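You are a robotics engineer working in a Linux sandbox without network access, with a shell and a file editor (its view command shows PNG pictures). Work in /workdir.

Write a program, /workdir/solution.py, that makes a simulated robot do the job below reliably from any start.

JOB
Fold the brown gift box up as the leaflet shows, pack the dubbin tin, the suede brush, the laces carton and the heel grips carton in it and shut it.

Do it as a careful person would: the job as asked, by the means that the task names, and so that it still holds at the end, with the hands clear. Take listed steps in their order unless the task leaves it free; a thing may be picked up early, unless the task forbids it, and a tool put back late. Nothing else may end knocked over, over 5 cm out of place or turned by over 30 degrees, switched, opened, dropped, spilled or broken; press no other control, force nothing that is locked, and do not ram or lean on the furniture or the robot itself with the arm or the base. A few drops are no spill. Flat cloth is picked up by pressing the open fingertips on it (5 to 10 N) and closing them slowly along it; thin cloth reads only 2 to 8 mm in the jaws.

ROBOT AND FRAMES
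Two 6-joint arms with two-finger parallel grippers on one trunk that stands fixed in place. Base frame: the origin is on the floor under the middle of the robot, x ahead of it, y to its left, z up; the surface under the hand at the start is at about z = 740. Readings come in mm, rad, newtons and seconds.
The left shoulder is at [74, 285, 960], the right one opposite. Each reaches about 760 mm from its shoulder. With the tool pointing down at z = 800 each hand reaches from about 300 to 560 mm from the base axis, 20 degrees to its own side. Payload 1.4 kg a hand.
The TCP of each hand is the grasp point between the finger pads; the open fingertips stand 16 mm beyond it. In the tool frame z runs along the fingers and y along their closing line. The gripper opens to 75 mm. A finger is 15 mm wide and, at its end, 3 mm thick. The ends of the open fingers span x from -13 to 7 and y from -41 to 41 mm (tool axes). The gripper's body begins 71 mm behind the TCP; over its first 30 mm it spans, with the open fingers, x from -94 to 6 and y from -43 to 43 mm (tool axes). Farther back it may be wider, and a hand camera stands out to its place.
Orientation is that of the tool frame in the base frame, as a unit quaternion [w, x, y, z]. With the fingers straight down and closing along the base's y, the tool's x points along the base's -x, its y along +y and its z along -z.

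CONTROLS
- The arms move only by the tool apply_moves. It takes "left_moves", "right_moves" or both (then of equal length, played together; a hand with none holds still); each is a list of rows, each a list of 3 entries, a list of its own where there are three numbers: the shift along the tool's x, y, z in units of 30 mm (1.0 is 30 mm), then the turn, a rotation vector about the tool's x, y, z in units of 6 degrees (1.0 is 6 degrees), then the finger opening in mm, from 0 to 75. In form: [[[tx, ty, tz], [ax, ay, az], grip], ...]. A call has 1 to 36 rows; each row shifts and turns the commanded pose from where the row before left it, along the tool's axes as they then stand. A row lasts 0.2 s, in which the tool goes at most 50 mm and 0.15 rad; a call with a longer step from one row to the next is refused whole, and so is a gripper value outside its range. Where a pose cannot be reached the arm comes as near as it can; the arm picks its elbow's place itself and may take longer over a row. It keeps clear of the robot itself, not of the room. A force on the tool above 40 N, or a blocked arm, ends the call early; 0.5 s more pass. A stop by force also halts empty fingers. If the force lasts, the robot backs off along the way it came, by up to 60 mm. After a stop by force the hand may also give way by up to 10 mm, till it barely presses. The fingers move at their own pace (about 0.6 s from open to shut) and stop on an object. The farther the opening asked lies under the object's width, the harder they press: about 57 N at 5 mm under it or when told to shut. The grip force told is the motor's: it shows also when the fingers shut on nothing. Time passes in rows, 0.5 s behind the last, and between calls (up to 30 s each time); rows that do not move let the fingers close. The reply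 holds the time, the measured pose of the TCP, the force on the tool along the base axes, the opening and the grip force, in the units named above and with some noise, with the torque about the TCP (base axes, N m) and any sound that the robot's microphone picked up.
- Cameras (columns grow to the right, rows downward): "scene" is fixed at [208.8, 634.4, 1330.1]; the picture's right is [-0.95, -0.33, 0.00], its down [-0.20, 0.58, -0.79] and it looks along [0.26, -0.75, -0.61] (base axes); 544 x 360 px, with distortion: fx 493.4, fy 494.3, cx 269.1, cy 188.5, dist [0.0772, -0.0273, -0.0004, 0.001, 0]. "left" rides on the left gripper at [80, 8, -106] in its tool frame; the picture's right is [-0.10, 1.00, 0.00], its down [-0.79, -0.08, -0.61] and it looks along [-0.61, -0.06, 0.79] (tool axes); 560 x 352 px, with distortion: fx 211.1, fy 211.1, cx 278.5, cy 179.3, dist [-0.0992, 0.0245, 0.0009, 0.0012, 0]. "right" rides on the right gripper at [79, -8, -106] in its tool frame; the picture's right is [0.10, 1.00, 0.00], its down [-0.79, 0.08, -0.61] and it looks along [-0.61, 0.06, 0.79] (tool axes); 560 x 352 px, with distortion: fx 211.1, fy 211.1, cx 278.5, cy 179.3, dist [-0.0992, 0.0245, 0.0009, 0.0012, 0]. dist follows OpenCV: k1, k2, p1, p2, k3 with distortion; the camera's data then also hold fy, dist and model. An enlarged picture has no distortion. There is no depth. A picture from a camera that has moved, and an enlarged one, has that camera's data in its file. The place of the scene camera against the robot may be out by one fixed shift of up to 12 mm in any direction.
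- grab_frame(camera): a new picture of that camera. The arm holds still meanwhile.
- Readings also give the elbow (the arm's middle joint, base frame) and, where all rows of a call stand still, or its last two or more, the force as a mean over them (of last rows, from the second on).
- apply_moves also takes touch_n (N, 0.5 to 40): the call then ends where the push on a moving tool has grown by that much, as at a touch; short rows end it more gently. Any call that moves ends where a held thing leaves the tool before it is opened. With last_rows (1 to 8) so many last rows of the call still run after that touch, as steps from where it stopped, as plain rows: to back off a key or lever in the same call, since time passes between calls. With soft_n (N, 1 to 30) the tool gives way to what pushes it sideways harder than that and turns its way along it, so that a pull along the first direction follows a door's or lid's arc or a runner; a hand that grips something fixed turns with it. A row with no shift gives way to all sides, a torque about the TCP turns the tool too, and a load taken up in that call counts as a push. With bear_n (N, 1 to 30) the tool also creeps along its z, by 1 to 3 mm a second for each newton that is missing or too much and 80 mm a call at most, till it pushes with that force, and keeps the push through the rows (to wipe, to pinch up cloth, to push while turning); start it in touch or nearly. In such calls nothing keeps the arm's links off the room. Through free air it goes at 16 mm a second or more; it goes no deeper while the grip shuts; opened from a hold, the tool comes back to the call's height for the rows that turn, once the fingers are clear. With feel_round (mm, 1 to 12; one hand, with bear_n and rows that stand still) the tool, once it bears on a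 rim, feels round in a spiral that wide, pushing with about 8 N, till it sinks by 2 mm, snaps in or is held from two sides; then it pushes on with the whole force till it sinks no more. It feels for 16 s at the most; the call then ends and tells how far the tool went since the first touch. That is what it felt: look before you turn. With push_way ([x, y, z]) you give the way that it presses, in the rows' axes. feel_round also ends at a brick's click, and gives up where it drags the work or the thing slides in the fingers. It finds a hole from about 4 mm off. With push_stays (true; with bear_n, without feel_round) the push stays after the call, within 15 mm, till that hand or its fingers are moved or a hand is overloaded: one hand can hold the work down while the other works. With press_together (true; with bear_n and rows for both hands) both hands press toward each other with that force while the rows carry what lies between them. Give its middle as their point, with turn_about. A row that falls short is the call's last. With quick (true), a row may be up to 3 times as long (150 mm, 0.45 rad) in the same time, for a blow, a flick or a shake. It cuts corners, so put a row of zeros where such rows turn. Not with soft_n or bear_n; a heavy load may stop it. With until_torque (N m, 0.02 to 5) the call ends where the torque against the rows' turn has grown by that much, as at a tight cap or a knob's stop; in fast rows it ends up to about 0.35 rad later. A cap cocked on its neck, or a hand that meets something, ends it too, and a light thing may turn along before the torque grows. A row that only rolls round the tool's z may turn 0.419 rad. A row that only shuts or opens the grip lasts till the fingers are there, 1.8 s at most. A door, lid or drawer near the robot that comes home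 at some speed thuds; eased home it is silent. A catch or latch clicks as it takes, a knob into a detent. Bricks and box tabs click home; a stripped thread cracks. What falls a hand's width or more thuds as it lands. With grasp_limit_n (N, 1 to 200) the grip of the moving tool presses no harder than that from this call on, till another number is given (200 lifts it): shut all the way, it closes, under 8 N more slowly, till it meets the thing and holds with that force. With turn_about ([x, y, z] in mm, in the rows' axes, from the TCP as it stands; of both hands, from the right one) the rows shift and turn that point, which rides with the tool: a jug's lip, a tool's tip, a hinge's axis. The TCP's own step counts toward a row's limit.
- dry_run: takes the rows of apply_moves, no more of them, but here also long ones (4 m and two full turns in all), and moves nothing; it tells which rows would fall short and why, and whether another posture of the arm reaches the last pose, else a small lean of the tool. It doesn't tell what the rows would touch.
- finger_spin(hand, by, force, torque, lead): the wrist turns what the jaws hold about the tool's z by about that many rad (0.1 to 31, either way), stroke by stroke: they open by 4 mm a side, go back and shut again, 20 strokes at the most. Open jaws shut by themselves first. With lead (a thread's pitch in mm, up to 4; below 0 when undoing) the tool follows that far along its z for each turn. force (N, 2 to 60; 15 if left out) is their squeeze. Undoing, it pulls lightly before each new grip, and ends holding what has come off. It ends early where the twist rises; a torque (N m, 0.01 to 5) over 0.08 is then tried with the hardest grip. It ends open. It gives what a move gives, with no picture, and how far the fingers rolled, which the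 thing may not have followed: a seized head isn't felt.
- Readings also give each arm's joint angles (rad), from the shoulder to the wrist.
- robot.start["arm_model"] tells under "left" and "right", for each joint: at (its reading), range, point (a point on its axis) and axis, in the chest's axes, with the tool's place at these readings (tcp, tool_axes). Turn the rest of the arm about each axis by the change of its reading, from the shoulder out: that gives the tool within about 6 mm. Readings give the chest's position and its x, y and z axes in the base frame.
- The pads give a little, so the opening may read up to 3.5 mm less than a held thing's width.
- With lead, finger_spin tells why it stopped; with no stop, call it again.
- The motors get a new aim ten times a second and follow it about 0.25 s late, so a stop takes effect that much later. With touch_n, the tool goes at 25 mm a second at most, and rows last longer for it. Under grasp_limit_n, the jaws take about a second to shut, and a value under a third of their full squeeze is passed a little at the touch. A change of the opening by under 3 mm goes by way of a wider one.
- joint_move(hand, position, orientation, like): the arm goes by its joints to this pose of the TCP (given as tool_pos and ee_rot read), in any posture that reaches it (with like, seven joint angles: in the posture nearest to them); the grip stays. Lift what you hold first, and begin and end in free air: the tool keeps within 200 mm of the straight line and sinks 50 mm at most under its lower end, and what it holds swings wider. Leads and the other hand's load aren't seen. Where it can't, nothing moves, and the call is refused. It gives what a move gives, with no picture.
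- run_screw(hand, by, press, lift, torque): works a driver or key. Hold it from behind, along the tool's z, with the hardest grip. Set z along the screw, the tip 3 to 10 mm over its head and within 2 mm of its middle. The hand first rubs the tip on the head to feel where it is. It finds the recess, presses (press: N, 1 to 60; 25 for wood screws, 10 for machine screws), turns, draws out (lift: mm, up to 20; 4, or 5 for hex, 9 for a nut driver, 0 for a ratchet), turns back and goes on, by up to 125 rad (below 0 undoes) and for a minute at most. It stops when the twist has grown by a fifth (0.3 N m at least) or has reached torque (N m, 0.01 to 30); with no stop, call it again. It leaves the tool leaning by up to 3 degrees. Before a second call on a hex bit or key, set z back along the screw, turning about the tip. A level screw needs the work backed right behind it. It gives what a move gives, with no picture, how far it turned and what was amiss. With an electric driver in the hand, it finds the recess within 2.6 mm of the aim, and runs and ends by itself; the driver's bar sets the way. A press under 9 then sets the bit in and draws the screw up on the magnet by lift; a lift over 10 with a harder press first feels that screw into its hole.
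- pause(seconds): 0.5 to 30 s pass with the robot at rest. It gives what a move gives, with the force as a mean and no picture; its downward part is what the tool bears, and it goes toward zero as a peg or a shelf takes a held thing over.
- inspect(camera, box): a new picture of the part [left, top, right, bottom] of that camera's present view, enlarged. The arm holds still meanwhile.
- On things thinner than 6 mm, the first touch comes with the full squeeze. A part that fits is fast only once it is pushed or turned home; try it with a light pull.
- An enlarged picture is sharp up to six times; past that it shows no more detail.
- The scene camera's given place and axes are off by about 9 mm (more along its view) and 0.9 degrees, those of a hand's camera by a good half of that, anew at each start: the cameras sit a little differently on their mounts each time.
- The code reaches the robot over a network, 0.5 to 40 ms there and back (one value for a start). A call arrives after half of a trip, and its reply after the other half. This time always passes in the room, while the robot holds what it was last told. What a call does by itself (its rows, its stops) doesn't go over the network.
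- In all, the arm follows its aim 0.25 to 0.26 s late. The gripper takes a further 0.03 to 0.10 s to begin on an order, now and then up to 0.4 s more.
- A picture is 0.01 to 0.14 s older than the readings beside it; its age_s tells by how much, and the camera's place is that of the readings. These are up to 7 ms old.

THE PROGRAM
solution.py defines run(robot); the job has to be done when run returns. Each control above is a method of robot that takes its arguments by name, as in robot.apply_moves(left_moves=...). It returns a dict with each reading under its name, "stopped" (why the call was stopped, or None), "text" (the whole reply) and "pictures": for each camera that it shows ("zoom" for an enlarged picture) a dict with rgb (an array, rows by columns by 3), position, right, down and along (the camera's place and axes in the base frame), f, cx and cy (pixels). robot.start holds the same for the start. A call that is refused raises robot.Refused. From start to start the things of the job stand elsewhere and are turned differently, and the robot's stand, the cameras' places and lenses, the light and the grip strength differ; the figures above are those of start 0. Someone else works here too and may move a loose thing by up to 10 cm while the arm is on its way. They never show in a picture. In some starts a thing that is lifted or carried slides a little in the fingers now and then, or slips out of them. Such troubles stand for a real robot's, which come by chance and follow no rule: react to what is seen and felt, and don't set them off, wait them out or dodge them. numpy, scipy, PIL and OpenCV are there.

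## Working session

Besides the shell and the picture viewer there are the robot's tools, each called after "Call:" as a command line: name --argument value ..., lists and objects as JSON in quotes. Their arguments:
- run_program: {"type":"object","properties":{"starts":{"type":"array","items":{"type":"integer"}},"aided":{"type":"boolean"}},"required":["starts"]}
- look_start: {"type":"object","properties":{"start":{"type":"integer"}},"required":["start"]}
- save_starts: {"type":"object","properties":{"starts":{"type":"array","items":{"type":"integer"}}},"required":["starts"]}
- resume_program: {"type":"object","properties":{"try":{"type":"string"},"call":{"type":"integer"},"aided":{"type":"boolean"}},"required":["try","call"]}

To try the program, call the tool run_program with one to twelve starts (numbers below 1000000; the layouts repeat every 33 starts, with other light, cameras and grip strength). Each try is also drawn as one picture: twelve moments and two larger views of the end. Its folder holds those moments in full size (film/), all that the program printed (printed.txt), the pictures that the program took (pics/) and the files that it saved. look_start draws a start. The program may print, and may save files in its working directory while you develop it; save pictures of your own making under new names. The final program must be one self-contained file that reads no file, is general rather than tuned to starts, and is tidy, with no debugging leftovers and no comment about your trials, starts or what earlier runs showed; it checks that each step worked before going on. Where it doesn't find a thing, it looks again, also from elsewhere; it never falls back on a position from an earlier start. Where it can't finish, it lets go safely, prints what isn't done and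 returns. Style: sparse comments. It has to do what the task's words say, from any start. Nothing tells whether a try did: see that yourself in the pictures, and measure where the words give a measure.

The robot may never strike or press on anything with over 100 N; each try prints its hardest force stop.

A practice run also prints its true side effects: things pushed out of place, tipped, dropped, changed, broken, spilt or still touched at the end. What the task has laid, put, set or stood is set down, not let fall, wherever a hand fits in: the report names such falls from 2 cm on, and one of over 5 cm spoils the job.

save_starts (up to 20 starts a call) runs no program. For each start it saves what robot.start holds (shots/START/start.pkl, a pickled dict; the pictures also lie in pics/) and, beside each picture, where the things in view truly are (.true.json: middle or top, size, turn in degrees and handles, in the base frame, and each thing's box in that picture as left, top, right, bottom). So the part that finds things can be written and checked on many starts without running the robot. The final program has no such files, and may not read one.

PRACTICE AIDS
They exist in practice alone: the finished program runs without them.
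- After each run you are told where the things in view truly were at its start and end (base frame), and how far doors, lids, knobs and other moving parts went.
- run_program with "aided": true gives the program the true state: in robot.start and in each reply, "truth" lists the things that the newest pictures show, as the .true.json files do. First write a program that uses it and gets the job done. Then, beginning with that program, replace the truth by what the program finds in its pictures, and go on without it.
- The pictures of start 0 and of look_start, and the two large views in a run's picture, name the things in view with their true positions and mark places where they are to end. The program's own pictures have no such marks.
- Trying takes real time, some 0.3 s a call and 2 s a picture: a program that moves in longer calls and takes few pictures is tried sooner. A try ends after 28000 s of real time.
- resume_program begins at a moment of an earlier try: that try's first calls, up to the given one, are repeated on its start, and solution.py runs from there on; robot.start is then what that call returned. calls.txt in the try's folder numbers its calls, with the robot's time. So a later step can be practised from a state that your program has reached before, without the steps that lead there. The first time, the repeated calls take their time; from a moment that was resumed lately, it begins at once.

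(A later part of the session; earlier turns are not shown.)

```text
truly, at the start (base frame, mm): brown gift box middle [356.0, -104.0, 741.0], turned -91.0 degrees; dubbin tin middle [329.0, 202.0, 751.0], turned -132.0 degrees; brown gift box inside top [358.0, -104.0, 743.0], turned -91.0 degrees; suede brush middle [516.0, 87.0, 753.0], turned 54.0 degrees; laces carton middle [403.0, -363.0, 749.0], turned -78.0 degrees; heel grips carton middle [571.0, -320.0, 749.0], turned 142.0 degrees; brown gift box left front ear middle [267.0, 20.0, 741.0], turned to -0.0 degrees (shut 90.0, open 0.0); brown gift box right side middle [354.0, -227.0, 741.0], turned to 0.0 degrees (shut 90.0, open 0.0); brown gift box right front ear middle [263.0, -226.0, 741.0], turned to -0.0 degrees (shut 90.0, open 0.0); brown gift box left side middle [358.0, 19.0, 741.0], turned to 0.0 degrees (shut 90.0, open 0.0); brown gift box right back ear middle [443.0, -229.0, 741.0], turned to 0.0 degrees (shut 90.0, open 0.0); brown gift box front wall middle [267.0, -103.0, 741.0], turned to -0.0 degrees (shut 90.0, open 0.0); brown gift box wall top middle [242.0, -102.0, 741.0], turned to -0.0 degrees (shut 90.0, open 0.0); brown gift box inner wall middle [218.0, -102.0, 741.0], turned to -0.0 degrees (shut 90.0, open 0.0); brown gift box left back ear middle [447.0, 17.0, 741.0], turned to 0.0 degrees (shut 90.0, open 0.0); brown gift box back wall middle [445.0, -106.0, 741.0], turned to -0.0 degrees (shut 90.0, open 0.0)
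truly, at the end (base frame, mm): brown gift box middle [408.0, 15.0, 741.0], turned 172.0 degrees; dubbin tin middle [356.0, 43.0, 754.0], turned -139.0 degrees; brown gift box inside top [408.0, 13.0, 743.0], turned 172.0 degrees; suede brush middle [447.0, 42.0, 756.0], turned -9.0 degrees; heel grips carton middle [446.0, -19.0, 752.0], turned 172.0 degrees; skate wheel middle [292.0, 327.0, 776.0], turned 0.0 degrees; skate wheel middle [292.0, 407.0, 776.0], turned 0.0 degrees; thumb nut middle [373.0, 312.0, 756.0], turned -90.0 degrees; yellow cone cushion middle [373.0, 367.0, 754.0], turned -90.0 degrees; blue barrel cushion middle [373.0, 422.0, 754.0], turned -90.0 degrees; toe stop middle [435.0, 312.0, 769.0], turned -90.0 degrees; parts board middle [413.0, 367.0, 759.0], turned -90.0 degrees; cushion washer middle [438.0, 367.0, 760.0], turned -90.0 degrees; cushion washer middle [438.0, 422.0, 760.0], turned -90.0 degrees; brown gift box right front ear middle [344.0, 90.0, 763.0], turned to 89.5 degrees (shut 90.0, open 0.0); red skate truck middle [514.0, 367.0, 771.0], turned -90.0 degrees
truly, parts that move: brown gift box left front ear turns from 90 (shut) to 0 (open) degrees: -0 at the start, -12.3 to 137.9 on the way, 89.5 at the end; brown gift box right side turns from 90 (shut) to 0 (open) degrees: 0 at the start, 0 to 140.1 on the way, 89.4 at the end; brown gift box right front ear turns from 90 (shut) to 0 (open) degrees: -0 at the start, -12 to 143.3 on the way, 89.5 at the end; brown gift box left side turns from 90 (shut) to 0 (open) degrees: 0 at the start, 0 to 140.2 on the way, 89.4 at the end; brown gift box right back ear turns from 90 (shut) to 0 (open) degrees: 0 at the start, -11.9 to 143 on the way, 89.3 at the end; brown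 gift box front wall turns from 90 (shut) to 0 (open) degrees: -0 at the start, -1.7 to 92.7 on the way, 89.3 at the end; brown gift box wall top turns from 90 (shut) to 0 (open) degrees: -0 at the start, -0.4 to 98.1 on the way, 92.1 at the end; brown gift box inner wall turns from 90 (shut) to 0 (open) degrees: -0 at the start, -0 to 110.2 on the way, 87 at the end
Could not pack the suede brush: the left hand cannot reach.
The box is folded, packed and shut.

start 215: the program ran to its end; ended at 1499 s after 726 calls; force stops 1, the hardest at 40 N; side effects: none; picture: runs/086_start215/film.png
truly, at the start (base frame, mm): brown gift box middle [391.0, -85.0, 741.0], turned -76.0 degrees; dubbin tin middle [293.0, 154.0, 751.0], turned -166.0 degrees; brown gift box inside top [393.0, -85.0, 743.0], turned -76.0 degrees; suede brush middle [549.0, 218.0, 753.0], turned 53.0 degrees; laces carton middle [556.0, -293.0, 749.0], turned -59.0 degrees; heel grips carton middle [420.0, -397.0, 749.0], turned 37.0 degrees; brown gift box left front ear middle [273.0, 13.0, 741.0], turned to -0.0 degrees (shut 90.0, open 0.0); brown gift box left side middle [362.0, 35.0, 741.0], turned to 0.0 degrees (shut 90.0, open 0.0); brown gift box front wall middle [304.0, -106.0, 741.0], turned to -0.0 degrees (shut 90.0, open 0.0); brown gift box wall top middle [280.0, -112.0, 741.0], turned to -0.0 degrees (shut 90.0, open 0.0); brown gift box inner wall middle [256.0, -118.0, 741.0], turned to 0.0 degrees (shut 90.0, open 0.0); brown gift box right front ear middle [331.0, -226.0, 741.0], turned to -0.0 degrees (shut 90.0, open 0.0); brown gift box left back ear middle [448.0, 55.0, 741.0], turned to 0.0 degrees (shut 90.0, open 0.0); brown gift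 box right side middle [420.0, -205.0, 741.0], turned to 0.0 degrees (shut 90.0, open 0.0); brown gift box back wall middle [478.0, -64.0, 741.0], turned to -0.0 degrees (shut 90.0, open 0.0); brown gift box right back ear middle [506.0, -183.0, 741.0], turned to 0.0 degrees (shut 90.0, open 0.0)
truly, at the end (base frame, mm): brown gift box middle [399.0, 28.0, 741.0], turned 172.0 degrees; dubbin tin middle [349.0, 56.0, 754.0], turned -176.0 degrees; brown gift box inside top [398.0, 26.0, 743.0], turned 172.0 degrees; suede brush middle [445.0, 56.0, 756.0], turned -8.0 degrees; laces carton middle [347.0, -4.0, 752.0], turned -8.0 degrees; heel grips carton middle [432.0, -8.0, 752.0], turned -7.0 degrees; skate wheel middle [292.0, 327.0, 776.0], turned 0.0 degrees; thumb nut middle [373.0, 312.0, 756.0], turned -90.0 degrees; yellow cone cushion middle [373.0, 367.0, 754.0], turned -90.0 degrees; blue barrel cushion middle [373.0, 422.0, 754.0], turned -90.0 degrees; parts board middle [413.0, 367.0, 759.0], turned -90.0 degrees; toe stop middle [435.0, 312.0, 769.0], turned -90.0 degrees; cushion washer middle [438.0, 367.0, 760.0], turned -90.0 degrees; cushion washer middle [438.0, 422.0, 760.0], turned -90.0 degrees; brown gift box right front ear middle [334.0, 103.0, 763.0], turned to 89.5 degrees (shut 90.0, open 0.0); red skate truck middle [514.0, 367.0, 771.0], turned -90.0 degrees
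truly, parts that move: brown gift box left front ear turns from 90 (shut) to 0 (open) degrees: -0 at the start, -9.8 to 128.8 on the way, 89.5 at the end; brown gift box left side turns from 90 (shut) to 0 (open) degrees: 0 at the start, 0 to 139 on the way, 89.8 at the end; brown gift box front wall turns from 90 (shut) to 0 (open) degrees: -0 at the start, -2 to 93.8 on the way, 89.3 at the end; brown gift box wall top turns from 90 (shut) to 0 (open) degrees: -0 at the start, -0.4 to 98.8 on the way, 89 at the end; brown gift box inner wall turns from 90 (shut) to 0 (open) degrees: 0 at the start, -1.4 to 109.6 on the way, 90 at the end; brown gift box right front ear turns from 90 (shut) to 0 (open) degrees: -0 at the start, -8.9 to 143.3 on the way, 89.5 at the end; brown gift box left back ear turns from 90 (shut) to 0 (open) degrees: 0 at the start, -9.7 to 139.7 on the way, 89.3 at the end; brown gift box right side turns from 90 (shut) to 0 (open) degrees: 0 at the start, 0 to 138.6 on the way, 89.8 at the end
The box is folded, packed and shut.

start 216: the program ran to its end; ended at 1896 s after 785 calls; force stops 1, the hardest at 40 N; side effects: none; picture: runs/086_start216/film.png
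truly, at the start (base frame, mm): brown gift box middle [399.0, -87.0, 741.0], turned -101.0 degrees; dubbin tin middle [331.0, 136.0, 751.0], turned 4.0 degrees; brown gift box inside top [401.0, -87.0, 743.0], turned -101.0 degrees; suede brush middle [526.0, 160.0, 753.0], turned 133.0 degrees; laces carton middle [379.0, -298.0, 749.0], turned -121.0 degrees; heel grips carton middle [569.0, -362.0, 749.0], turned -29.0 degrees; brown gift box left front ear middle [332.0, 51.0, 741.0], turned to -0.0 degrees (shut 90.0, open 0.0); brown gift box right front ear middle [286.0, -191.0, 741.0], turned to -0.0 degrees (shut 90.0, open 0.0); brown gift box right side middle [376.0, -208.0, 741.0], turned to 0.0 degrees (shut 90.0, open 0.0); brown gift box inner wall middle [263.0, -61.0, 741.0], turned to -0.0 degrees (shut 90.0, open 0.0); brown gift box wall top middle [287.0, -66.0, 741.0], turned to -0.0 degrees (shut 90.0, open 0.0); brown gift box front wall middle [311.0, -70.0, 741.0], turned to -0.0 degrees (shut 90.0, open 0.0); brown gift box right back ear middle [463.0, -224.0, 741.0], turned to 0.0 degrees (shut 90.0, open 0.0); brown gift box left side middle [422.0, 34.0, 741.0], turned to 0.0 degrees (shut 90.0, open 0.0); brown gift box back wall middle [487.0, -104.0, 741.0], turned to -0.0 degrees (shut 90.0, open 0.0); brown gift box right lid wing middle [551.0, -231.0, 741.0], turned to 0.0 degrees (shut 90.0, open 0.0)
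truly, at the end (base frame, mm): brown gift box middle [435.0, -15.0, 741.0], turned 169.0 degrees; dubbin tin middle [415.0, 196.0, 751.0], turned 35.0 degrees; brown gift box inside top [435.0, -16.0, 743.0], turned 169.0 degrees; suede brush middle [512.0, 176.0, 753.0], turned -180.0 degrees; laces carton middle [412.0, -362.0, 749.0], turned 180.0 degrees; heel grips carton middle [569.0, -362.0, 749.0], turned -29.0 degrees; brown gift box lid flap middle [388.0, -263.0, 742.0], turned to 0.0 degrees (shut 90.0, open 0.0); brown gift box right lid wing middle [292.0, -166.0, 742.0], turned to 0.1 degrees (shut 90.0, open 0.0); parts board middle [463.0, 367.0, 759.0], turned -90.0 degrees; toe stop middle [485.0, 312.0, 769.0], turned -90.0 degrees; brown gift box lid middle [403.0, -185.0, 742.0], turned to -0.7 degrees (shut 90.0, open 0.0); brown gift box right back ear middle [345.0, -65.0, 765.0], turned to 83.7 degrees (shut 90.0, open 0.0); brown gift box right front ear middle [372.0, 65.0, 766.0], turned to 85.6 degrees (shut 90.0, open 0.0); brown gift box back wall middle [419.0, -102.0, 742.0], turned to 0.6 degrees (shut 90.0, open 0.0); brown gift box left lid wing middle [514.0, -209.0, 742.0], turned to 0.1 degrees (shut 90.0, open 0.0); red skate truck middle [564.0, 367.0, 771.0], turned -90.0 degrees
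truly, parts that move: brown gift box left front ear turns from 90 (shut) to 0 (open) degrees: -0 at the start, -9.7 to 128.7 on the way, 81.8 at the end; brown gift box right front ear turns from 90 (shut) to 0 (open) degrees: -0 at the start, -13.4 to 143.9 on the way, 85.6 at the end; brown gift box right side turns from 90 (shut) to 0 (open) degrees: 0 at the start, 0 to 140.7 on the way, 84.3 at the end; brown gift box inner wall turns from 90 (shut) to 0 (open) degrees: -0 at the start, -0 to 123.5 on the way, 72.9 at the end; brown gift box wall top turns from 90 (shut) to 0 (open) degrees: -0 at the start, -0.3 to 60.2 on the way, 33.9 at the end; brown gift box front wall turns from 90 (shut) to 0 (open) degrees: -0 at the start, -1.3 to 92.2 on the way, 52.5 at the end; brown gift box right back ear turns from 90 (shut) to 0 (open) degrees: 0 at the start, -13.4 to 142.8 on the way, 83.7 at the end; brown gift box left side turns from 90 (shut) to 0 (open) degrees: 0 at the start, 0 to 139 on the way, 82.9 at the end
Could not roll the front wall over: the tabs of the inner wall have not clicked.
Could not roll the front wall over: the tabs of the inner wall have not clicked.
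Could not roll the front wall over: the tabs of the inner wall have not clicked.
Not done: roll the front wall over; fold the left wing up; fold the right wing up; fold the flap up; fold the back wall up; pack the laces carton; pack the heel grips carton; pack the suede brush; pack the dubbin tin; shut the lid

start 217: the program ran to its end; ended at 1473 s after 684 calls; force stops 3, the hardest at 40 N; side effects: none; picture: runs/086_start217/film.png
truly, at the start (base frame, mm): brown gift box middle [490.0, -194.0, 741.0], turned -5.0 degrees; dubbin tin middle [630.0, 124.0, 751.0], turned 20.0 degrees; brown gift box inside top [490.0, -192.0, 743.0], turned -5.0 degrees; suede brush middle [402.0, 135.0, 753.0], turned 39.0 degrees; laces carton middle [365.0, -421.0, 749.0], turned 116.0 degrees; heel grips carton middle [582.0, -402.0, 749.0], turned 9.0 degrees; brown gift box left lid wing middle [392.0, -10.0, 741.0], turned to 0.0 degrees (shut 90.0, open 0.0); brown gift box left back ear middle [375.0, -96.0, 741.0], turned to 0.0 degrees (shut 90.0, open 0.0); brown gift box left side middle [367.0, -184.0, 741.0], turned to 0.0 degrees (shut 90.0, open 0.0); brown gift box left front ear middle [360.0, -275.0, 741.0], turned to -0.0 degrees (shut 90.0, open 0.0); brown gift box lid middle [504.0, -21.0, 741.0], turned to -0.0 degrees (shut 90.0, open 0.0); brown gift box back wall middle [497.0, -105.0, 741.0], turned to -0.0 degrees (shut 90.0, open 0.0); brown gift box lid flap middle [511.0, 58.0, 741.0], turned to 0.0 degrees (shut 90.0, open 0.0); brown gift box front wall middle [483.0, -283.0, 741.0], turned to -0.0 degrees (shut 90.0, open 0.0); brown gift box wall top middle [481.0, -308.0, 741.0], turned to -0.0 degrees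 (shut 90.0, open 0.0); brown gift box inner wall middle [479.0, -332.0, 741.0], turned to 0.0 degrees (shut 90.0, open 0.0)
truly, at the end (base frame, mm): brown gift box middle [432.0, -44.0, 741.0], turned 174.0 degrees; dubbin tin middle [384.0, -25.0, 754.0], turned -91.0 degrees; brown gift box inside top [432.0, -46.0, 743.0], turned 174.0 degrees; suede brush middle [476.0, -23.0, 756.0], turned -7.0 degrees; heel grips carton middle [472.0, -79.0, 752.0], turned -6.0 degrees; skate wheel middle [392.0, 327.0, 776.0], turned 0.0 degrees; skate wheel middle [392.0, 407.0, 776.0], turned 0.0 degrees; thumb nut middle [473.0, 312.0, 756.0], turned -90.0 degrees; yellow cone cushion middle [473.0, 367.0, 754.0], turned -90.0 degrees; blue barrel cushion middle [473.0, 422.0, 754.0], turned -90.0 degrees; brown gift box right back ear middle [349.0, -100.0, 763.0], turned to 89.5 degrees (shut 90.0, open 0.0); parts board middle [513.0, 367.0, 759.0], turned -90.0 degrees; brown gift box back wall middle [425.0, -112.0, 763.0], turned to 89.1 degrees (shut 90.0, open 0.0); toe stop middle [535.0, 312.0, 769.0], turned -90.0 degrees; cushion washer middle [538.0, 367.0, 760.0], turned -90.0 degrees; cushion washer middle [538.0, 422.0, 760.0], turned -90.0 degrees
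truly, parts that move: brown gift box left lid wing turns from 90 (shut) to 0 (open) degrees: 0 at the start, 0 to 153.3 on the way, 89 at the end; brown gift box left back ear turns from 90 (shut) to 0 (open) degrees: 0 at the start, -18 to 138.6 on the way, 89.5 at the end; brown gift box left side turns from 90 (shut) to 0 (open) degrees: 0 at the start, 0 to 142.3 on the way, 89.5 at the end; brown gift box left front ear turns from 90 (shut) to 0 (open) degrees: -0 at the start, -18.1 to 128.5 on the way, 89.5 at the end; brown gift box lid turns from 90 (shut) to 0 (open) degrees: -0 at the start, -0.4 to 93.9 on the way, 93.9 at the end; brown gift box back wall turns from 90 (shut) to 0 (open) degrees: -0 at the start, -1.8 to 90.6 on the way, 89.1 at the end; brown gift box lid flap turns from 90 (shut) to 0 (open) degrees: 0 at the start, 0 to 115.4 on the way, 86 at the end; brown gift box front wall turns from 90 (shut) to 0 (open) degrees: -0 at the start, -1.9 to 92 on the way, 89.3 at the end
Could not pack the suede brush: the left hand cannot reach.
Could not pack the dubbin tin: stopped in row 4 (left hand): the force on the tool passed its limit at 40 N (the readings.
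The box is folded, packed and shut.

start 218: the program ran to its end; ended at 1414 s after 668 calls; force stops 0; side effects: none; picture: runs/086_start218/film.png
truly, at the start (base frame, mm): brown gift box middle [404.0, -113.0, 741.0], turned -122.0 degrees; dubbin tin middle [344.0, 178.0, 751.0], turned 107.0 degrees; brown gift box inside top [405.0, -114.0, 743.0], turned -122.0 degrees; suede brush middle [541.0, 108.0, 753.0], turned -56.0 degrees; laces carton middle [322.0, -391.0, 749.0], turned 35.0 degrees; heel grips carton middle [430.0, -379.0, 749.0], turned -14.0 degrees; brown gift box inner wall middle [286.0, -39.0, 741.0], turned to -0.0 degrees (shut 90.0, open 0.0); brown gift box wall top middle [307.0, -52.0, 741.0], turned to -0.0 degrees (shut 90.0, open 0.0); brown gift box left front ear middle [391.0, 40.0, 741.0], turned to -0.0 degrees (shut 90.0, open 0.0); brown gift box front wall middle [328.0, -66.0, 741.0], turned to -0.0 degrees (shut 90.0, open 0.0); brown gift box right side middle [338.0, -217.0, 741.0], turned to 0.0 degrees (shut 90.0, open 0.0); brown gift box right front ear middle [261.0, -169.0, 741.0], turned to -0.0 degrees (shut 90.0, open 0.0); brown gift box right back ear middle [413.0, -264.0, 741.0], turned to 0.0 degrees (shut 90.0, open 0.0); brown gift box left side middle [469.0, -9.0, 741.0], turned to 0.0 degrees (shut 90.0, open 0.0); brown gift box right lid wing middle [493.0, -302.0, 741.0], turned to 0.0 degrees (shut 90.0, open 0.0); skate wheel middle [342.0, 327.0, 776.0], turned 0.0 degrees
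truly, at the end (base frame, mm): brown gift box middle [406.0, -1.0, 741.0], turned 165.0 degrees; dubbin tin middle [359.0, 30.0, 754.0], turned 152.0 degrees; brown gift box inside top [406.0, -2.0, 743.0], turned 165.0 degrees; suede brush middle [444.0, 15.0, 756.0], turned -15.0 degrees; laces carton middle [352.0, -24.0, 752.0], turned -14.0 degrees; skate wheel middle [342.0, 327.0, 776.0], turned 0.0 degrees; thumb nut middle [423.0, 312.0, 756.0], turned -90.0 degrees; yellow cone cushion middle [423.0, 367.0, 754.0], turned -90.0 degrees; blue barrel cushion middle [423.0, 422.0, 754.0], turned -90.0 degrees; parts board middle [463.0, 367.0, 759.0], turned -90.0 degrees; toe stop middle [485.0, 312.0, 769.0], turned -90.0 degrees; cushion washer middle [488.0, 367.0, 760.0], turned -90.0 degrees; cushion washer middle [488.0, 422.0, 760.0], turned -90.0 degrees; brown gift box right front ear middle [350.0, 81.0, 763.0], turned to 89.5 degrees (shut 90.0, open 0.0); brown gift box right back ear middle [315.0, -43.0, 763.0], turned to 89.4 degrees (shut 90.0, open 0.0); brown gift box back wall middle [388.0, -67.0, 763.0], turned to 88.8 degrees (shut 90.0, open 0.0)
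truly, parts that move: brown gift box inner wall turns from 90 (shut) to 0 (open) degrees: -0 at the start, -0.8 to 110.5 on the way, 89.7 at the end; brown gift box wall top turns from 90 (shut) to 0 (open) degrees: -0 at the start, -0.3 to 98.3 on the way, 89.3 at the end; brown gift box left front ear turns from 90 (shut) to 0 (open) degrees: -0 at the start, -12 to 139.2 on the way, 89.5 at the end; brown gift box front wall turns from 90 (shut) to 0 (open) degrees: -0 at the start, -2 to 91.9 on the way, 89.3 at the end; brown gift box right side turns from 90 (shut) to 0 (open) degrees: 0 at the start, 0 to 141.4 on the way, 89.6 at the end; brown gift box right front ear turns from 90 (shut) to 0 (open) degrees: -0 at the start, -14.9 to 143.4 on the way, 89.5 at the end; brown gift box right back ear turns from 90 (shut) to 0 (open) degrees: 0 at the start, -14.9 to 144 on the way, 89.4 at the end; brown gift box left side turns from 90 (shut) to 0 (open) degrees: 0 at the start, 0 to 140.1 on the way, 89.6 at the end
The box is folded, packed and shut.

start 219: the program ran to its end; ended at 1818 s after 797 calls; force stops 5, the hardest at 40 N; side effects: none; picture: runs/086_start219/film.png
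truly, at the start (base frame, mm): brown gift box middle [448.0, -123.0, 741.0], turned -97.0 degrees; dubbin tin middle [490.0, 139.0, 751.0], turned 66.0 degrees; suede brush middle [633.0, 100.0, 753.0], turned -175.0 degrees; laces carton middle [329.0, -390.0, 749.0], turned 1.0 degrees; heel grips carton middle [416.0, -319.0, 749.0], turned 92.0 degrees; brown gift box right front ear middle [343.0, -234.0, 741.0], turned to -0.0 degrees (shut 90.0, open 0.0); brown gift box left front ear middle [372.0, 10.0, 741.0], turned to -0.0 degrees (shut 90.0, open 0.0); brown gift box right side middle [433.0, -245.0, 741.0], turned to 0.0 degrees (shut 90.0, open 0.0); brown gift box inner wall middle [310.0, -106.0, 741.0], turned to 0.0 degrees (shut 90.0, open 0.0); brown gift box wall top middle [335.0, -109.0, 741.0], turned to -0.0 degrees (shut 90.0, open 0.0); brown gift box front wall middle [359.0, -112.0, 741.0], turned to -0.0 degrees (shut 90.0, open 0.0); brown gift box left side middle [463.0, 0.0, 741.0], turned to 0.0 degrees (shut 90.0, open 0.0); brown gift box right back ear middle [521.0, -255.0, 741.0], turned to 0.0 degrees (shut 90.0, open 0.0); brown gift box back wall middle [537.0, -133.0, 741.0], turned to -0.0 degrees (shut 90.0, open 0.0); brown gift box left back ear middle [551.0, -11.0, 741.0], turned to 0.0 degrees (shut 90.0, open 0.0); skate wheel middle [342.0, 327.0, 776.0], turned 0.0 degrees
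truly, at the end (base frame, mm): brown gift box middle [451.0, -20.0, 741.0], turned 170.0 degrees; dubbin tin middle [421.0, 201.0, 751.0], turned 66.0 degrees; brown gift box inside top [451.0, -22.0, 743.0], turned 170.0 degrees; suede brush middle [523.0, 177.0, 753.0], turned 179.0 degrees; laces carton middle [329.0, -390.0, 749.0], turned 1.0 degrees; heel grips carton middle [415.0, -375.0, 749.0], turned -1.0 degrees; thumb nut middle [423.0, 312.0, 756.0], turned -90.0 degrees; brown gift box right lid wing middle [310.0, -174.0, 742.0], turned to 0.1 degrees (shut 90.0, open 0.0); brown gift box lid flap middle [408.0, -269.0, 742.0], turned to 0.1 degrees (shut 90.0, open 0.0); parts board middle [463.0, 367.0, 759.0], turned -90.0 degrees; toe stop middle [485.0, 312.0, 769.0], turned -90.0 degrees; brown gift box lid middle [422.0, -191.0, 742.0], turned to -0.5 degrees (shut 90.0, open 0.0); brown gift box right back ear middle [361.0, -72.0, 765.0], turned to 84.0 degrees (shut 90.0, open 0.0); brown gift box right front ear middle [386.0, 59.0, 766.0], turned to 84.6 degrees (shut 90.0, open 0.0); red skate truck middle [564.0, 367.0, 771.0], turned -90.0 degrees; brown gift box back wall middle [436.0, -108.0, 742.0], turned to 0.4 degrees (shut 90.0, open 0.0)
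truly, parts that move: brown gift box right front ear turns from 90 (shut) to 0 (open) degrees: -0 at the start, -11.6 to 142.4 on the way, 84.6 at the end; brown gift box left front ear turns from 90 (shut) to 0 (open) degrees: -0 at the start, -10.4 to 127.9 on the way, 80.2 at the end; brown gift box right side turns from 90 (shut) to 0 (open) degrees: 0 at the start, 0 to 139.9 on the way, 83.7 at the end; brown gift box inner wall turns from 90 (shut) to 0 (open) degrees: 0 at the start, 0 to 124 on the way, 72.6 at the end; brown gift box wall top turns from 90 (shut) to 0 (open) degrees: -0 at the start, -0.4 to 60.2 on the way, 22.8 at the end; brown gift box front wall turns from 90 (shut) to 0 (open) degrees: -0 at the start, -2.4 to 92.2 on the way, 52.6 at the end; brown gift box left side turns from 90 (shut) to 0 (open) degrees: 0 at the start, 0 to 139.8 on the way, 80.6 at the end; brown gift box right back ear turns from 90 (shut) to 0 (open) degrees: 0 at the start, -11.6 to 143.3 on the way, 84 at the end
Could not roll the front wall over: the box does not look as it should.
Could not roll the front wall over: the left hand cannot reach.
Could not roll the front wall over: the box does not look as it should.
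Could not roll the front wall over: the tabs of the inner wall have not clicked.
Not done: roll the front wall over; fold the left wing up; fold the right wing up; fold the flap up; fold the back wall up; pack the laces carton; pack the heel grips carton; pack the suede brush; pack the dubbin tin; shut the lid

start 220: the program ran to its end; ended at 1422 s after 701 calls; force stops 1, the hardest at 40 N; side effects: none; picture: runs/086_start220/film.png
truly, at the start (base frame, mm): brown gift box middle [427.0, -91.0, 741.0], turned -123.0 degrees; dubbin tin middle [361.0, 254.0, 751.0], turned -61.0 degrees; brown gift box inside top [429.0, -92.0, 743.0], turned -123.0 degrees; suede brush middle [498.0, 216.0, 753.0], turned -41.0 degrees; laces carton middle [312.0, -352.0, 749.0], turned 9.0 degrees; heel grips carton middle [508.0, -371.0, 749.0], turned -116.0 degrees; brown gift box right back ear middle [434.0, -243.0, 741.0], turned to 0.0 degrees (shut 90.0, open 0.0); brown gift box right side middle [360.0, -194.0, 741.0], turned to 0.0 degrees (shut 90.0, open 0.0); brown gift box left front ear middle [418.0, 61.0, 741.0], turned to -0.0 degrees (shut 90.0, open 0.0); brown gift box inner wall middle [311.0, -16.0, 741.0], turned to 0.0 degrees (shut 90.0, open 0.0); brown gift box wall top middle [332.0, -29.0, 741.0], turned to -0.0 degrees (shut 90.0, open 0.0); brown gift box front wall middle [352.0, -43.0, 741.0], turned to -0.0 degrees (shut 90.0, open 0.0); brown gift box right lid wing middle [512.0, -282.0, 741.0], turned to 0.0 degrees (shut 90.0, open 0.0); brown gift box right front ear middle [283.0, -144.0, 741.0], turned to -0.0 degrees (shut 90.0, open 0.0); brown gift box left side middle [495.0, 12.0, 741.0],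 turned to 0.0 degrees (shut 90.0, open 0.0); brown gift box back wall middle [502.0, -140.0, 741.0], turned to -0.0 degrees (shut 90.0, open 0.0)
truly, at the end (base frame, mm): brown gift box middle [421.0, 21.0, 741.0], turned 162.0 degrees; dubbin tin middle [377.0, 59.0, 754.0], turned -78.0 degrees; brown gift box inside top [420.0, 19.0, 743.0], turned 162.0 degrees; suede brush middle [469.0, 34.0, 756.0], turned -19.0 degrees; laces carton middle [374.0, -2.0, 752.0], turned -17.0 degrees; skate wheel middle [342.0, 377.0, 776.0], turned 0.0 degrees; thumb nut middle [423.0, 362.0, 756.0], turned -90.0 degrees; yellow cone cushion middle [423.0, 417.0, 754.0], turned -90.0 degrees; toe stop middle [485.0, 362.0, 769.0], turned -90.0 degrees; parts board middle [463.0, 417.0, 759.0], turned -90.0 degrees; cushion washer middle [488.0, 417.0, 760.0], turned -90.0 degrees; brown gift box right front ear middle [369.0, 105.0, 763.0], turned to 89.5 degrees (shut 90.0, open 0.0); brown gift box right side middle [324.0, 52.0, 763.0], turned to 89.6 degrees (shut 90.0, open 0.0); brown gift box right lid wing middle [327.0, 46.0, 765.0], turned to 89.3 degrees (shut 90.0, open 0.0); brown gift box wall top middle [441.0, 82.0, 785.0], turned to 90.4 degrees (shut 90.0, open 0.0); brown gift box front wall middle [442.0, 86.0, 763.0], turned to 89.3 degrees (shut 90.0, open 0.0)
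truly, parts that move: brown gift box right back ear turns from 90 (shut) to 0 (open) degrees: 0 at the start, -17.4 to 143.7 on the way, 89.4 at the end; brown gift box right side turns from 90 (shut) to 0 (open) degrees: 0 at the start, 0 to 142.1 on the way, 89.6 at the end; brown gift box left front ear turns from 90 (shut) to 0 (open) degrees: -0 at the start, -14.6 to 140.9 on the way, 89.5 at the end; brown gift box inner wall turns from 90 (shut) to 0 (open) degrees: 0 at the start, -1.3 to 109.6 on the way, 88.6 at the end; brown gift box wall top turns from 90 (shut) to 0 (open) degrees: -0 at the start, -0.4 to 99.3 on the way, 90.4 at the end; brown gift box front wall turns from 90 (shut) to 0 (open) degrees: -0 at the start, -7.3 to 91.8 on the way, 89.3 at the end; brown gift box right lid wing turns from 90 (shut) to 0 (open) degrees: 0 at the start, 0 to 153.9 on the way, 89.3 at the end; brown gift box right front ear turns from 90 (shut) to 0 (open) degrees: -0 at the start, -17.4 to 140.6 on the way, 89.5 at the end
Could not fold the right front ear in: the box does not look as it should.
Could not fold the left back ear in: the ('back ear', 1) has sprung back.
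The box is folded, packed and shut.
```

```bash
cd /workdir; grep -n "again(" src/*.py; cat tmp/m2.py; ls runs/086_start216/pics | wc -l; grep -n "pause" runs/086_start216/calls.txt | head -40; cat runs/086_start216/printed.txt | head -30; cat runs/086_start219/printed.txt | head -30
```

```text
src/job.py:506:        arm, steps = self.rig.arm[hand], way.again() if creased else way.over()
src/moves.py:143:    def again(self):
src/moves.py:165:        return [self.above(30), *([] if self.raised else self.sweep()[1::3]), *self.again()[::3], self.press(29), self.tuck()[-1]]
import sys,glob,re
from PIL import Image
rows=[]
for s,tuck in((203,342),(207,320),(210,396)):
    calls=[l.split() for l in open(f'runs/085_start{s}/calls.txt') if l[0].isdigit()]
    pic=[int(c[0]) for c in calls if c[3] in('grab_frame','inspect')]
    files=[f for f in sorted(glob.glob(f'runs/085_start{s}/pics/*.png'),key=lambda f:int(re.search(r'(\d+)_\w+.png',f).group(1))) if '000_' not in f]
    k=max(i for i,c in enumerate(pic) if c<tuck)
    print(s,len(pic),len(files),[(pic[i],files[i][-13:]) for i in range(k-1,k+2)])
    rows.append([files[i] for i in range(k-1,k+2)])
im=Image.new('RGB',(560*3,352*3))
for r,row in enumerate(rows):
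    for c,f in enumerate(row): im.paste(Image.open(f).resize((560,352)),(560*c,352*r))
im.save('tmp/m.png')
224
33:33 77.1 s pause
44:44 97.8 s pause
56:56 119.0 s pause
69:69 166.0 s pause
86:86 199.4 s pause
99:99 221.4 s pause
111:111 243.2 s pause
123:123 264.3 s pause
136:136 311.9 s pause
244:244 491.2 s pause
259:259 525.8 s pause
275:275 562.0 s pause
291:291 598.2 s pause
308:308 634.9 s pause
323:323 665.1 s pause
334:334 705.8 s pause
385:385 829.6 s pause
408:408 893.9 s pause
429:429 955.5 s pause
451:451 1022.4 s pause
478:478 1091.1 s pause
504:504 1158.9 s pause
529:529 1224.6 s pause
555:555 1294.3 s pause
579:579 1361.6 s pause
604:604 1428.6 s pause
646:646 1527.4 s pause
672:672 1594.8 s pause
697:697 1662.7 s pause
722:722 1728.6 s pause
746:746 1796.8 s pause
770:770 1865.4 s pause
Could not roll the front wall over: the tabs of the inner wall have not clicked.
Could not roll the front wall over: the tabs of the inner wall have not clicked.
Could not roll the front wall over: the tabs of the inner wall have not clicked.
Not done: roll the front wall over; fold the left wing up; fold the right wing up; fold the flap up; fold the back wall up; pack the laces carton; pack the heel grips carton; pack the suede brush; pack the dubbin tin; shut the lid
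Could not roll the front wall over: the box does not look as it should.
Could not roll the front wall over: the left hand cannot reach.
Could not roll the front wall over: the box does not look as it should.
Could not roll the front wall over: the tabs of the inner wall have not clicked.
Not done: roll the front wall over; fold the left wing up; fold the right wing up; fold the flap up; fold the back wall up; pack the laces carton; pack the heel grips carton; pack the suede brush; pack the dubbin tin; shut the lid
```

```bash
cd /workdir; grep -n "def \|^class " src/job.py; grep -n "class Front" -A175 src/moves.py
```

```text
14:class Moved(Trouble):
18:class Lost(Trouble):
22:class Job:
23:    def __init__(self, robot):
33:    def blocks(self, without=None):
42:    def room(self, box=None, folds=None, without=None):
45:    def route(self, hand, goal, first=None, item=None, grasp=None):
50:        def clearance(step):
71:    def travel(self, hand, goal):
84:    def rest(self, hand):
88:    def do(self, hand, *steps, speed=8.0, turn=6.0, **options):
92:    def lift_off(self, hand, up):
99:    def retreat(self, *hands):
114:    def lookout(self, places):
119:    def lookout_over(self, place):
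133:    def find_box(self, centre, radius, turns):
150:    def look(self, hand, *folds):
164:    def is_free(self, name, place):
168:    def find_items(self, names, low, high):
188:                def support(place):
200:    def find(self, name, hand):
205:        def expected(place):
221:    def survey(self):
238:    def shift_box(self, place):
277:    def draw_out(self, item):
285:            def spare(shift):
312:    def set_aside(self, item, suits):
326:    def clear_way(self, place):
332:            def spare(item, T):
346:    def varied(self, ways):
352:    def within_reach(self, name, choice):
366:    def one_way(self, name, ways):
367:        def choice(box):
379:    def take_places(self, name):
393:    def let_go(self, hand, hold):
397:    def lever(self, hand, way, rest, slant, goal):
421:    def crease(self, hand, way, span, first):
434:    def carry(self, hand, way, span, first, rest, goal):
458:    def strokes(self, name, least, goal):
476:    def fold_up(self, name, least, goal):
480:    def fold_ear(self, name):
504:    def press_rim(self, hand, way, creased):
520:    def roll_front(self, hand, way):
556:    def fold_front(self):
575:    def seat(self, along):
590:    def fold_front_wall(self):
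606:    def fold_back(self):
626:    def has_hold(self, hand, item):
629:    def pick(self, name, spots, spare):
672:    def note_drop(self):
678:    def put(self, T, spare):
694:    def put_back(self):
709:    def lies_inside(self, item):
712:    def stow(self, name):
728:    def pack(self, name):
736:    def both(self, **paths):
741:    def opened(self):
744:    def lower_lid(self, push, tuck):
773:    def tuck_flap(self, push, tuck, down):
794:    def is_shut(self):
817:    def shut(self):
833:    def fold_side(self, s):
839:    def fold_sides(self):
845:    def place_box(self):
849:    def steps(self):
863:    def recover(self, trouble):
879:    def attempt(self, name, step):
896:    def finish(self):
906:def run(robot):
109:class Front(Across):
110-    """Raising the front wall and bending its top over, then rolling the inner wall down between the jaws."""
111-
112-    def __init__(self, angles, *way):
113-        super().__init__("front", *way)
114-        self.raised, self.bend = angles["front"] > 35 and angles["rim"] > 22, angles["rim"] + 0.8 * angles["inner"]
115-        self.edge = polar(43, angles["front"]) + polar(45.9, angles["front"] + self.bend)
116-        self.start = vec(max(self.edge[0], polar(43, angles["front"])[0] + 6) + 7, max(self.edge[1] - 12, -CARD / 2))
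117-
118-    def pad(self, place, force=(0, 0)):
119-        return self.step(place, -12, 32, 16, force)
120-
121-    def lead(self, place, force=(0, 0), tilt=-20, grip=29):
122-        return self.step(place, tilt, grip, -grip / 2, force)
123-
124-    def above(self, z):
125-        return self.lead((64, 60 + z)) if self.raised else self.pad(self.start + (0, z))
126-
127-    def sweep(self):
128-        shorter = 81 - np.linalg.norm(polar(43, 0) + polar(40, max(self.bend, 10) + 15))
129-        rising = [self.pad(polar(r - shorter, deg), (-f, 0)) for r, deg, f in (
130-            (86, 12, 7.5), (82, 28, 6), (78, 45, 5), (76, 62, 4.3), (76, 78, 4.2)) if deg > heading(self.start) + 8]
131-        over = [self.pad(polar(6.9, 90 + deg) + (0, 43) + polar(27, 90 + deg, CARD / 2), polar(f, way))
132-                for deg, f, way in ((0, 5.5, 180), (20, 7, 197), (40, 7, 217), (55, 6.5, 235)) if deg > min(self.bend - 18, 50)]
133-        return [self.pad(self.start, (0, -2 * (self.start[1] < 0))), self.pad(self.start - (9, 0), (-8, -1.5 * (self.start[1] < 0))), *rising, *over]
134-
135-    def back(self):
136-        return [self.pad(p) for p in ((-10, 72), (10, 76), (36, 73), (60, 73), (70, 90), (102, 90))]
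137-
138-    def over(self):
139-        """The leading fingertip bears down early, so that the rim bends before the wall can swing the ears inward."""
140-        return [self.lead(*at) for at in (((66, 56),), ((30, 56),), ((14, 58), (-1.5, 0)), ((-2, 59), (-3.5, -1)),
141-                                          ((-15, 55), (-5, -5)), ((-23, 49), (-3, -12)), ((-25, 44), (-2, -18)))]
142-
143-    def again(self):
144-        """The bent wall goes up by whichever fingertip meets it; then the leading one bends the rim, which presses the ears down."""
145-        rising = [self.lead(place, force, -47, 40) for place, force in (
146-            ((66, 54), (0, 0)), ((38, 54), (0, 0)), ((22, 54), (-1.5, 0)), ((7, 55), (-3, 0)), ((-8, 57), (-5, -0.5)),
147-            ((-18, 58), (-8, -2)), ((-25, 57), (-10, -4)))]
148-        return [*rising, self.lead((-25.5, 51), (-7, -11), -34, 33), self.lead((-25, 44), (-2, -18))]
149-
150-    def off(self):
151-        return [self.lead(*at) for at in (((-24, 46), (-1, -6)), ((-18, 58),), ((0, 65),), ((30, 64),), ((52, 64),))]
152-
153-    def press(self, grip):
154-        return self.lead((2 - 0.94 * grip, 40), (-1.5, -23), grip=grip)
155-
156-    def tuck(self):
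157-        """The outer finger keeps the front wall up while the leading one draws the inner wall down."""
158-        return [self.lead(place, force, tilt, grip) for place, force, tilt, grip in (
159-            ((-25, 24), (-3, -18), -12, 28), ((-25, 14), (-4, -22), -4, 27), ((-25, 5), (-3, -24), 0, 27))]
160-
161-    def astride(self, z, grip, press=0.0):
162-        return self.step((-3.5, z), 0, grip, 0, (0, -press))
163-
164-    def sample(self):
165-        return [self.above(30), *([] if self.raised else self.sweep()[1::3]), *self.again()[::3], self.press(29), self.tuck()[-1]]
166-
167-
168-class Seat(Across):
169-    """Pressing on the rim with the shut fingertips, their breadth across it."""
170-
171-    def __init__(self, *way):
172-        super().__init__("front", *way)
173-        self.frame = self.frame @ pose(rot(EZ, 90), -6.2 * EY)
174-
175-    def at(self, z, press=0.0):
176-        return self.step((0, z), 0, 0, 0, (0, -press))
177-
178-    def sample(self):
179-        return [self.at(90), self.at(45, 22)]
180-
181-
182-class Back(Across):
183-    """Raising the lid and the back wall: from flat by a fingertip low on the flap's outer face, then from underneath."""
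184-
185-    def __init__(self, angles, *way):
186-        super().__init__("back", *way)
187-        self.touching, self.last = ["back", "lid", "flap"], 102 + np.clip(0.9 * angles["lid"], 0, 9)
188-        self.end = polar(43, angles["back"]) + polar(125, angles["back"] + angles["lid"])
189-        self.flat = self.end[1] < 25
190-        self.rest = heading(self.end) * (self.end[1] > 12)
191-
192-    def at(self, r, deg, inward=0.0, onward=0.0):
193-        return self.step(polar(r, deg, -4), min(0.2 * deg - 42, -25), 60, 30, polar(-inward, deg, -onward))
194-
195-    def above(self, z):
196-        return self.step(polar(203, self.rest, -4) + (0, z), -42, 60, 30)
197-
198-    def sweep(self):
199-        if self.flat:
200-            return [self.at(190, self.rest - 0.5), self.at(172, self.rest - 0.3, 5),
201-                    *[self.at(172, deg, 4.5, 2.2) for deg in np.arange(40, self.rest, -3)[::-1]]]
202-        under = max(self.rest - 12, 0)
203-        return [self.at(200, under), self.at(158, under), *[self.at(156, deg, 0.5, 1.8) for deg in np.arange(self.last, under, -4)[::-1]]]
204-
205-    def back(self):
206-        if self.flat:
207-            return [self.at(170, 30, 3, 1), self.at(170, 18, 1), self.at(200, 15), self.at(203, 25)]
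208-        return [self.at(154, self.last - 10, 0, 1), *[self.at(r, deg) for r, deg in ((154, 80), (156, 65), (162, 48), (200, 44), (205, 55))]]
209-
210-    def sample(self):
211-        return [self.above(30), *self.sweep()[1::5], self.at(156, 60, 1, 2), self.at(156, self.last + 5 * self.flat, 1, 2), self.back()[-1]]
212-
213-
214-def on_lid(deg, s, aside=CARD / 2, back=90):
215-    """A place on the lid when that is open by deg, in the frame of the back wall's crease."""
216-    return polar(43, back) + polar(s, 180 - deg, aside)
217-
218-
219-class Shut(Across):
220-    """Pushing the lid over with the leading fingertip; the rear one then backs the back wall."""
221-
222-    def __init__(self, *way):
223-        super().__init__("back", *way)
224-        self.touching = FOLDS
225-
226-    def lead(self, back, deg, s, push=0.0, inward=0.0):
227-        return self.step(on_lid(deg, s, CARD / 2 + 1, back), -42, 72, -37.5, polar(-inward, 180 - deg, -push))
228-
229-    def sweep(self, back, lid):
230-        opened, share = 180 - back - lid, 1 if lid < 30 else 0.55
231-        ahead = [(max(b, back), deg, s, push * share, inward) for b, deg, s, push, inward in (
232-            (60, 118, 98, 0.5, 0), (73, 103, 76, 1.5, 0.5), (84, 88, 60, 2.8, 1), (90, 76, 57, 4.2, 1.3), (90, 62, 57, 5, 1),
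233-            (90, 47, 57, 5.2, 0.5), (90, 33, 57, 5.2, 0)) if deg < max(opened - 4, 40)]
234-        s = ahead[0][2] + 7
235-        return [self.lead(back - 14, opened + 14, s + 45), self.lead(back - 9, opened + 9, s), *[self.lead(*at) for at in ahead]]
236-
237-    def claw(self, deg, down, forward, back=90):
238-        """down bears on the lid; forward, beyond the first newton or two, on the back wall."""
239-        place, rear = on_lid(deg, 57 - 0.3 * (32 - deg), CARD / 2 + 1, back), forward ** 2 / (forward ** 2 + down ** 2 + 1)
240-        grip = min((CARD / 2 + polar(33, back)[0] - place[0]) / math.cos(math.radians(42)) - 2, 72)
241-        return self.step(place + polar(grip * rear, -42), -42, grip, grip * (rear - 0.5) - 1.5, (-forward, -down))
242-
243-    def press(self, down):
244-        return self.step(on_lid(1, 52, CARD / 2 + 1), -32, 70, -36.5, (0, -down))
245-
246-    def sample(self):
247-        return [*self.sweep(47, 0)[::2], self.claw(32, 0, 16, 86), self.press(15)]
248-
249-
250-class Tuck(Across):
251-    """Holding the box by its rim; then, with a fingertip on the flap, bending that in and bringing the lid down."""
252-
253-    def __init__(self, *way):
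254-        super().__init__("back", *way)
255-        self.touching, self.rest = FOLDS, 54.0
256-
257-    def foot(self, up=0.0, off=0.0, press=0.0):
258-        return self.step((-140 - off, up - CARD / 2), 22, 0, -3, (press / 4, -press))
259-
260-    def rise(self):
261-        return [self.foot(0, 2), self.foot(10, 9), self.step((-168, 66), 20, 0, 0), self.flap(42, 54, 0, 42)]
262-
263-    def flap(self, deg, bent, share=1.0, off=0.0):
264-        """share is how much of the lid's spring this fingertip bears."""
265-        t, r, along = np.clip((bent - self.rest) / (100 - self.rest), 0, 1), 21, 180 - deg + bent
266-        normal = min(5.5 * (bent - self.rest) + 90 * t ** 3, 340) / r * (off == 0)
267-        drag = (270 * share - normal * (r + polar(125, bent)[0])) / polar(125, bent)[1]
268-        place = on_lid(deg, 125, 0, 90 - 4 * t) + polar(r, along, CARD / 2 + off)
269-        return self.step(place, 12, 0, 1 - 3.5 * t, polar(drag, along, -normal))
270-
271-    def land(self, opened):
272-        return [self.flap(deg, self.rest + more, share) for deg, more, share in (
273-            (opened + 12, 0, 0), (opened + 2, 0, 0), (opened - 2, 5, 0.4), ((opened + 24) / 2, 12, 1))]
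274-
275-    def bend(self):
276-        return [self.flap(*at) for at in ((26.5, 80), (25.5, 92), (24.5, 103), (18, 102), (12, 100))]
277-
278-    def leave(self):
279-        return [self.flap(12, 96, 0, 1), self.flap(15, 95, 0, 10), self.flap(22, 95, 0, 35)]
280-
281-    def sample(self):
282-        return [self.foot(66, 24), self.foot(8, 13), self.foot(0, 0, 16), *self.rise()[2:], *self.land(32)[::3], *self.bend()[2::2], self.leave()[-1]]
283-
284-
```

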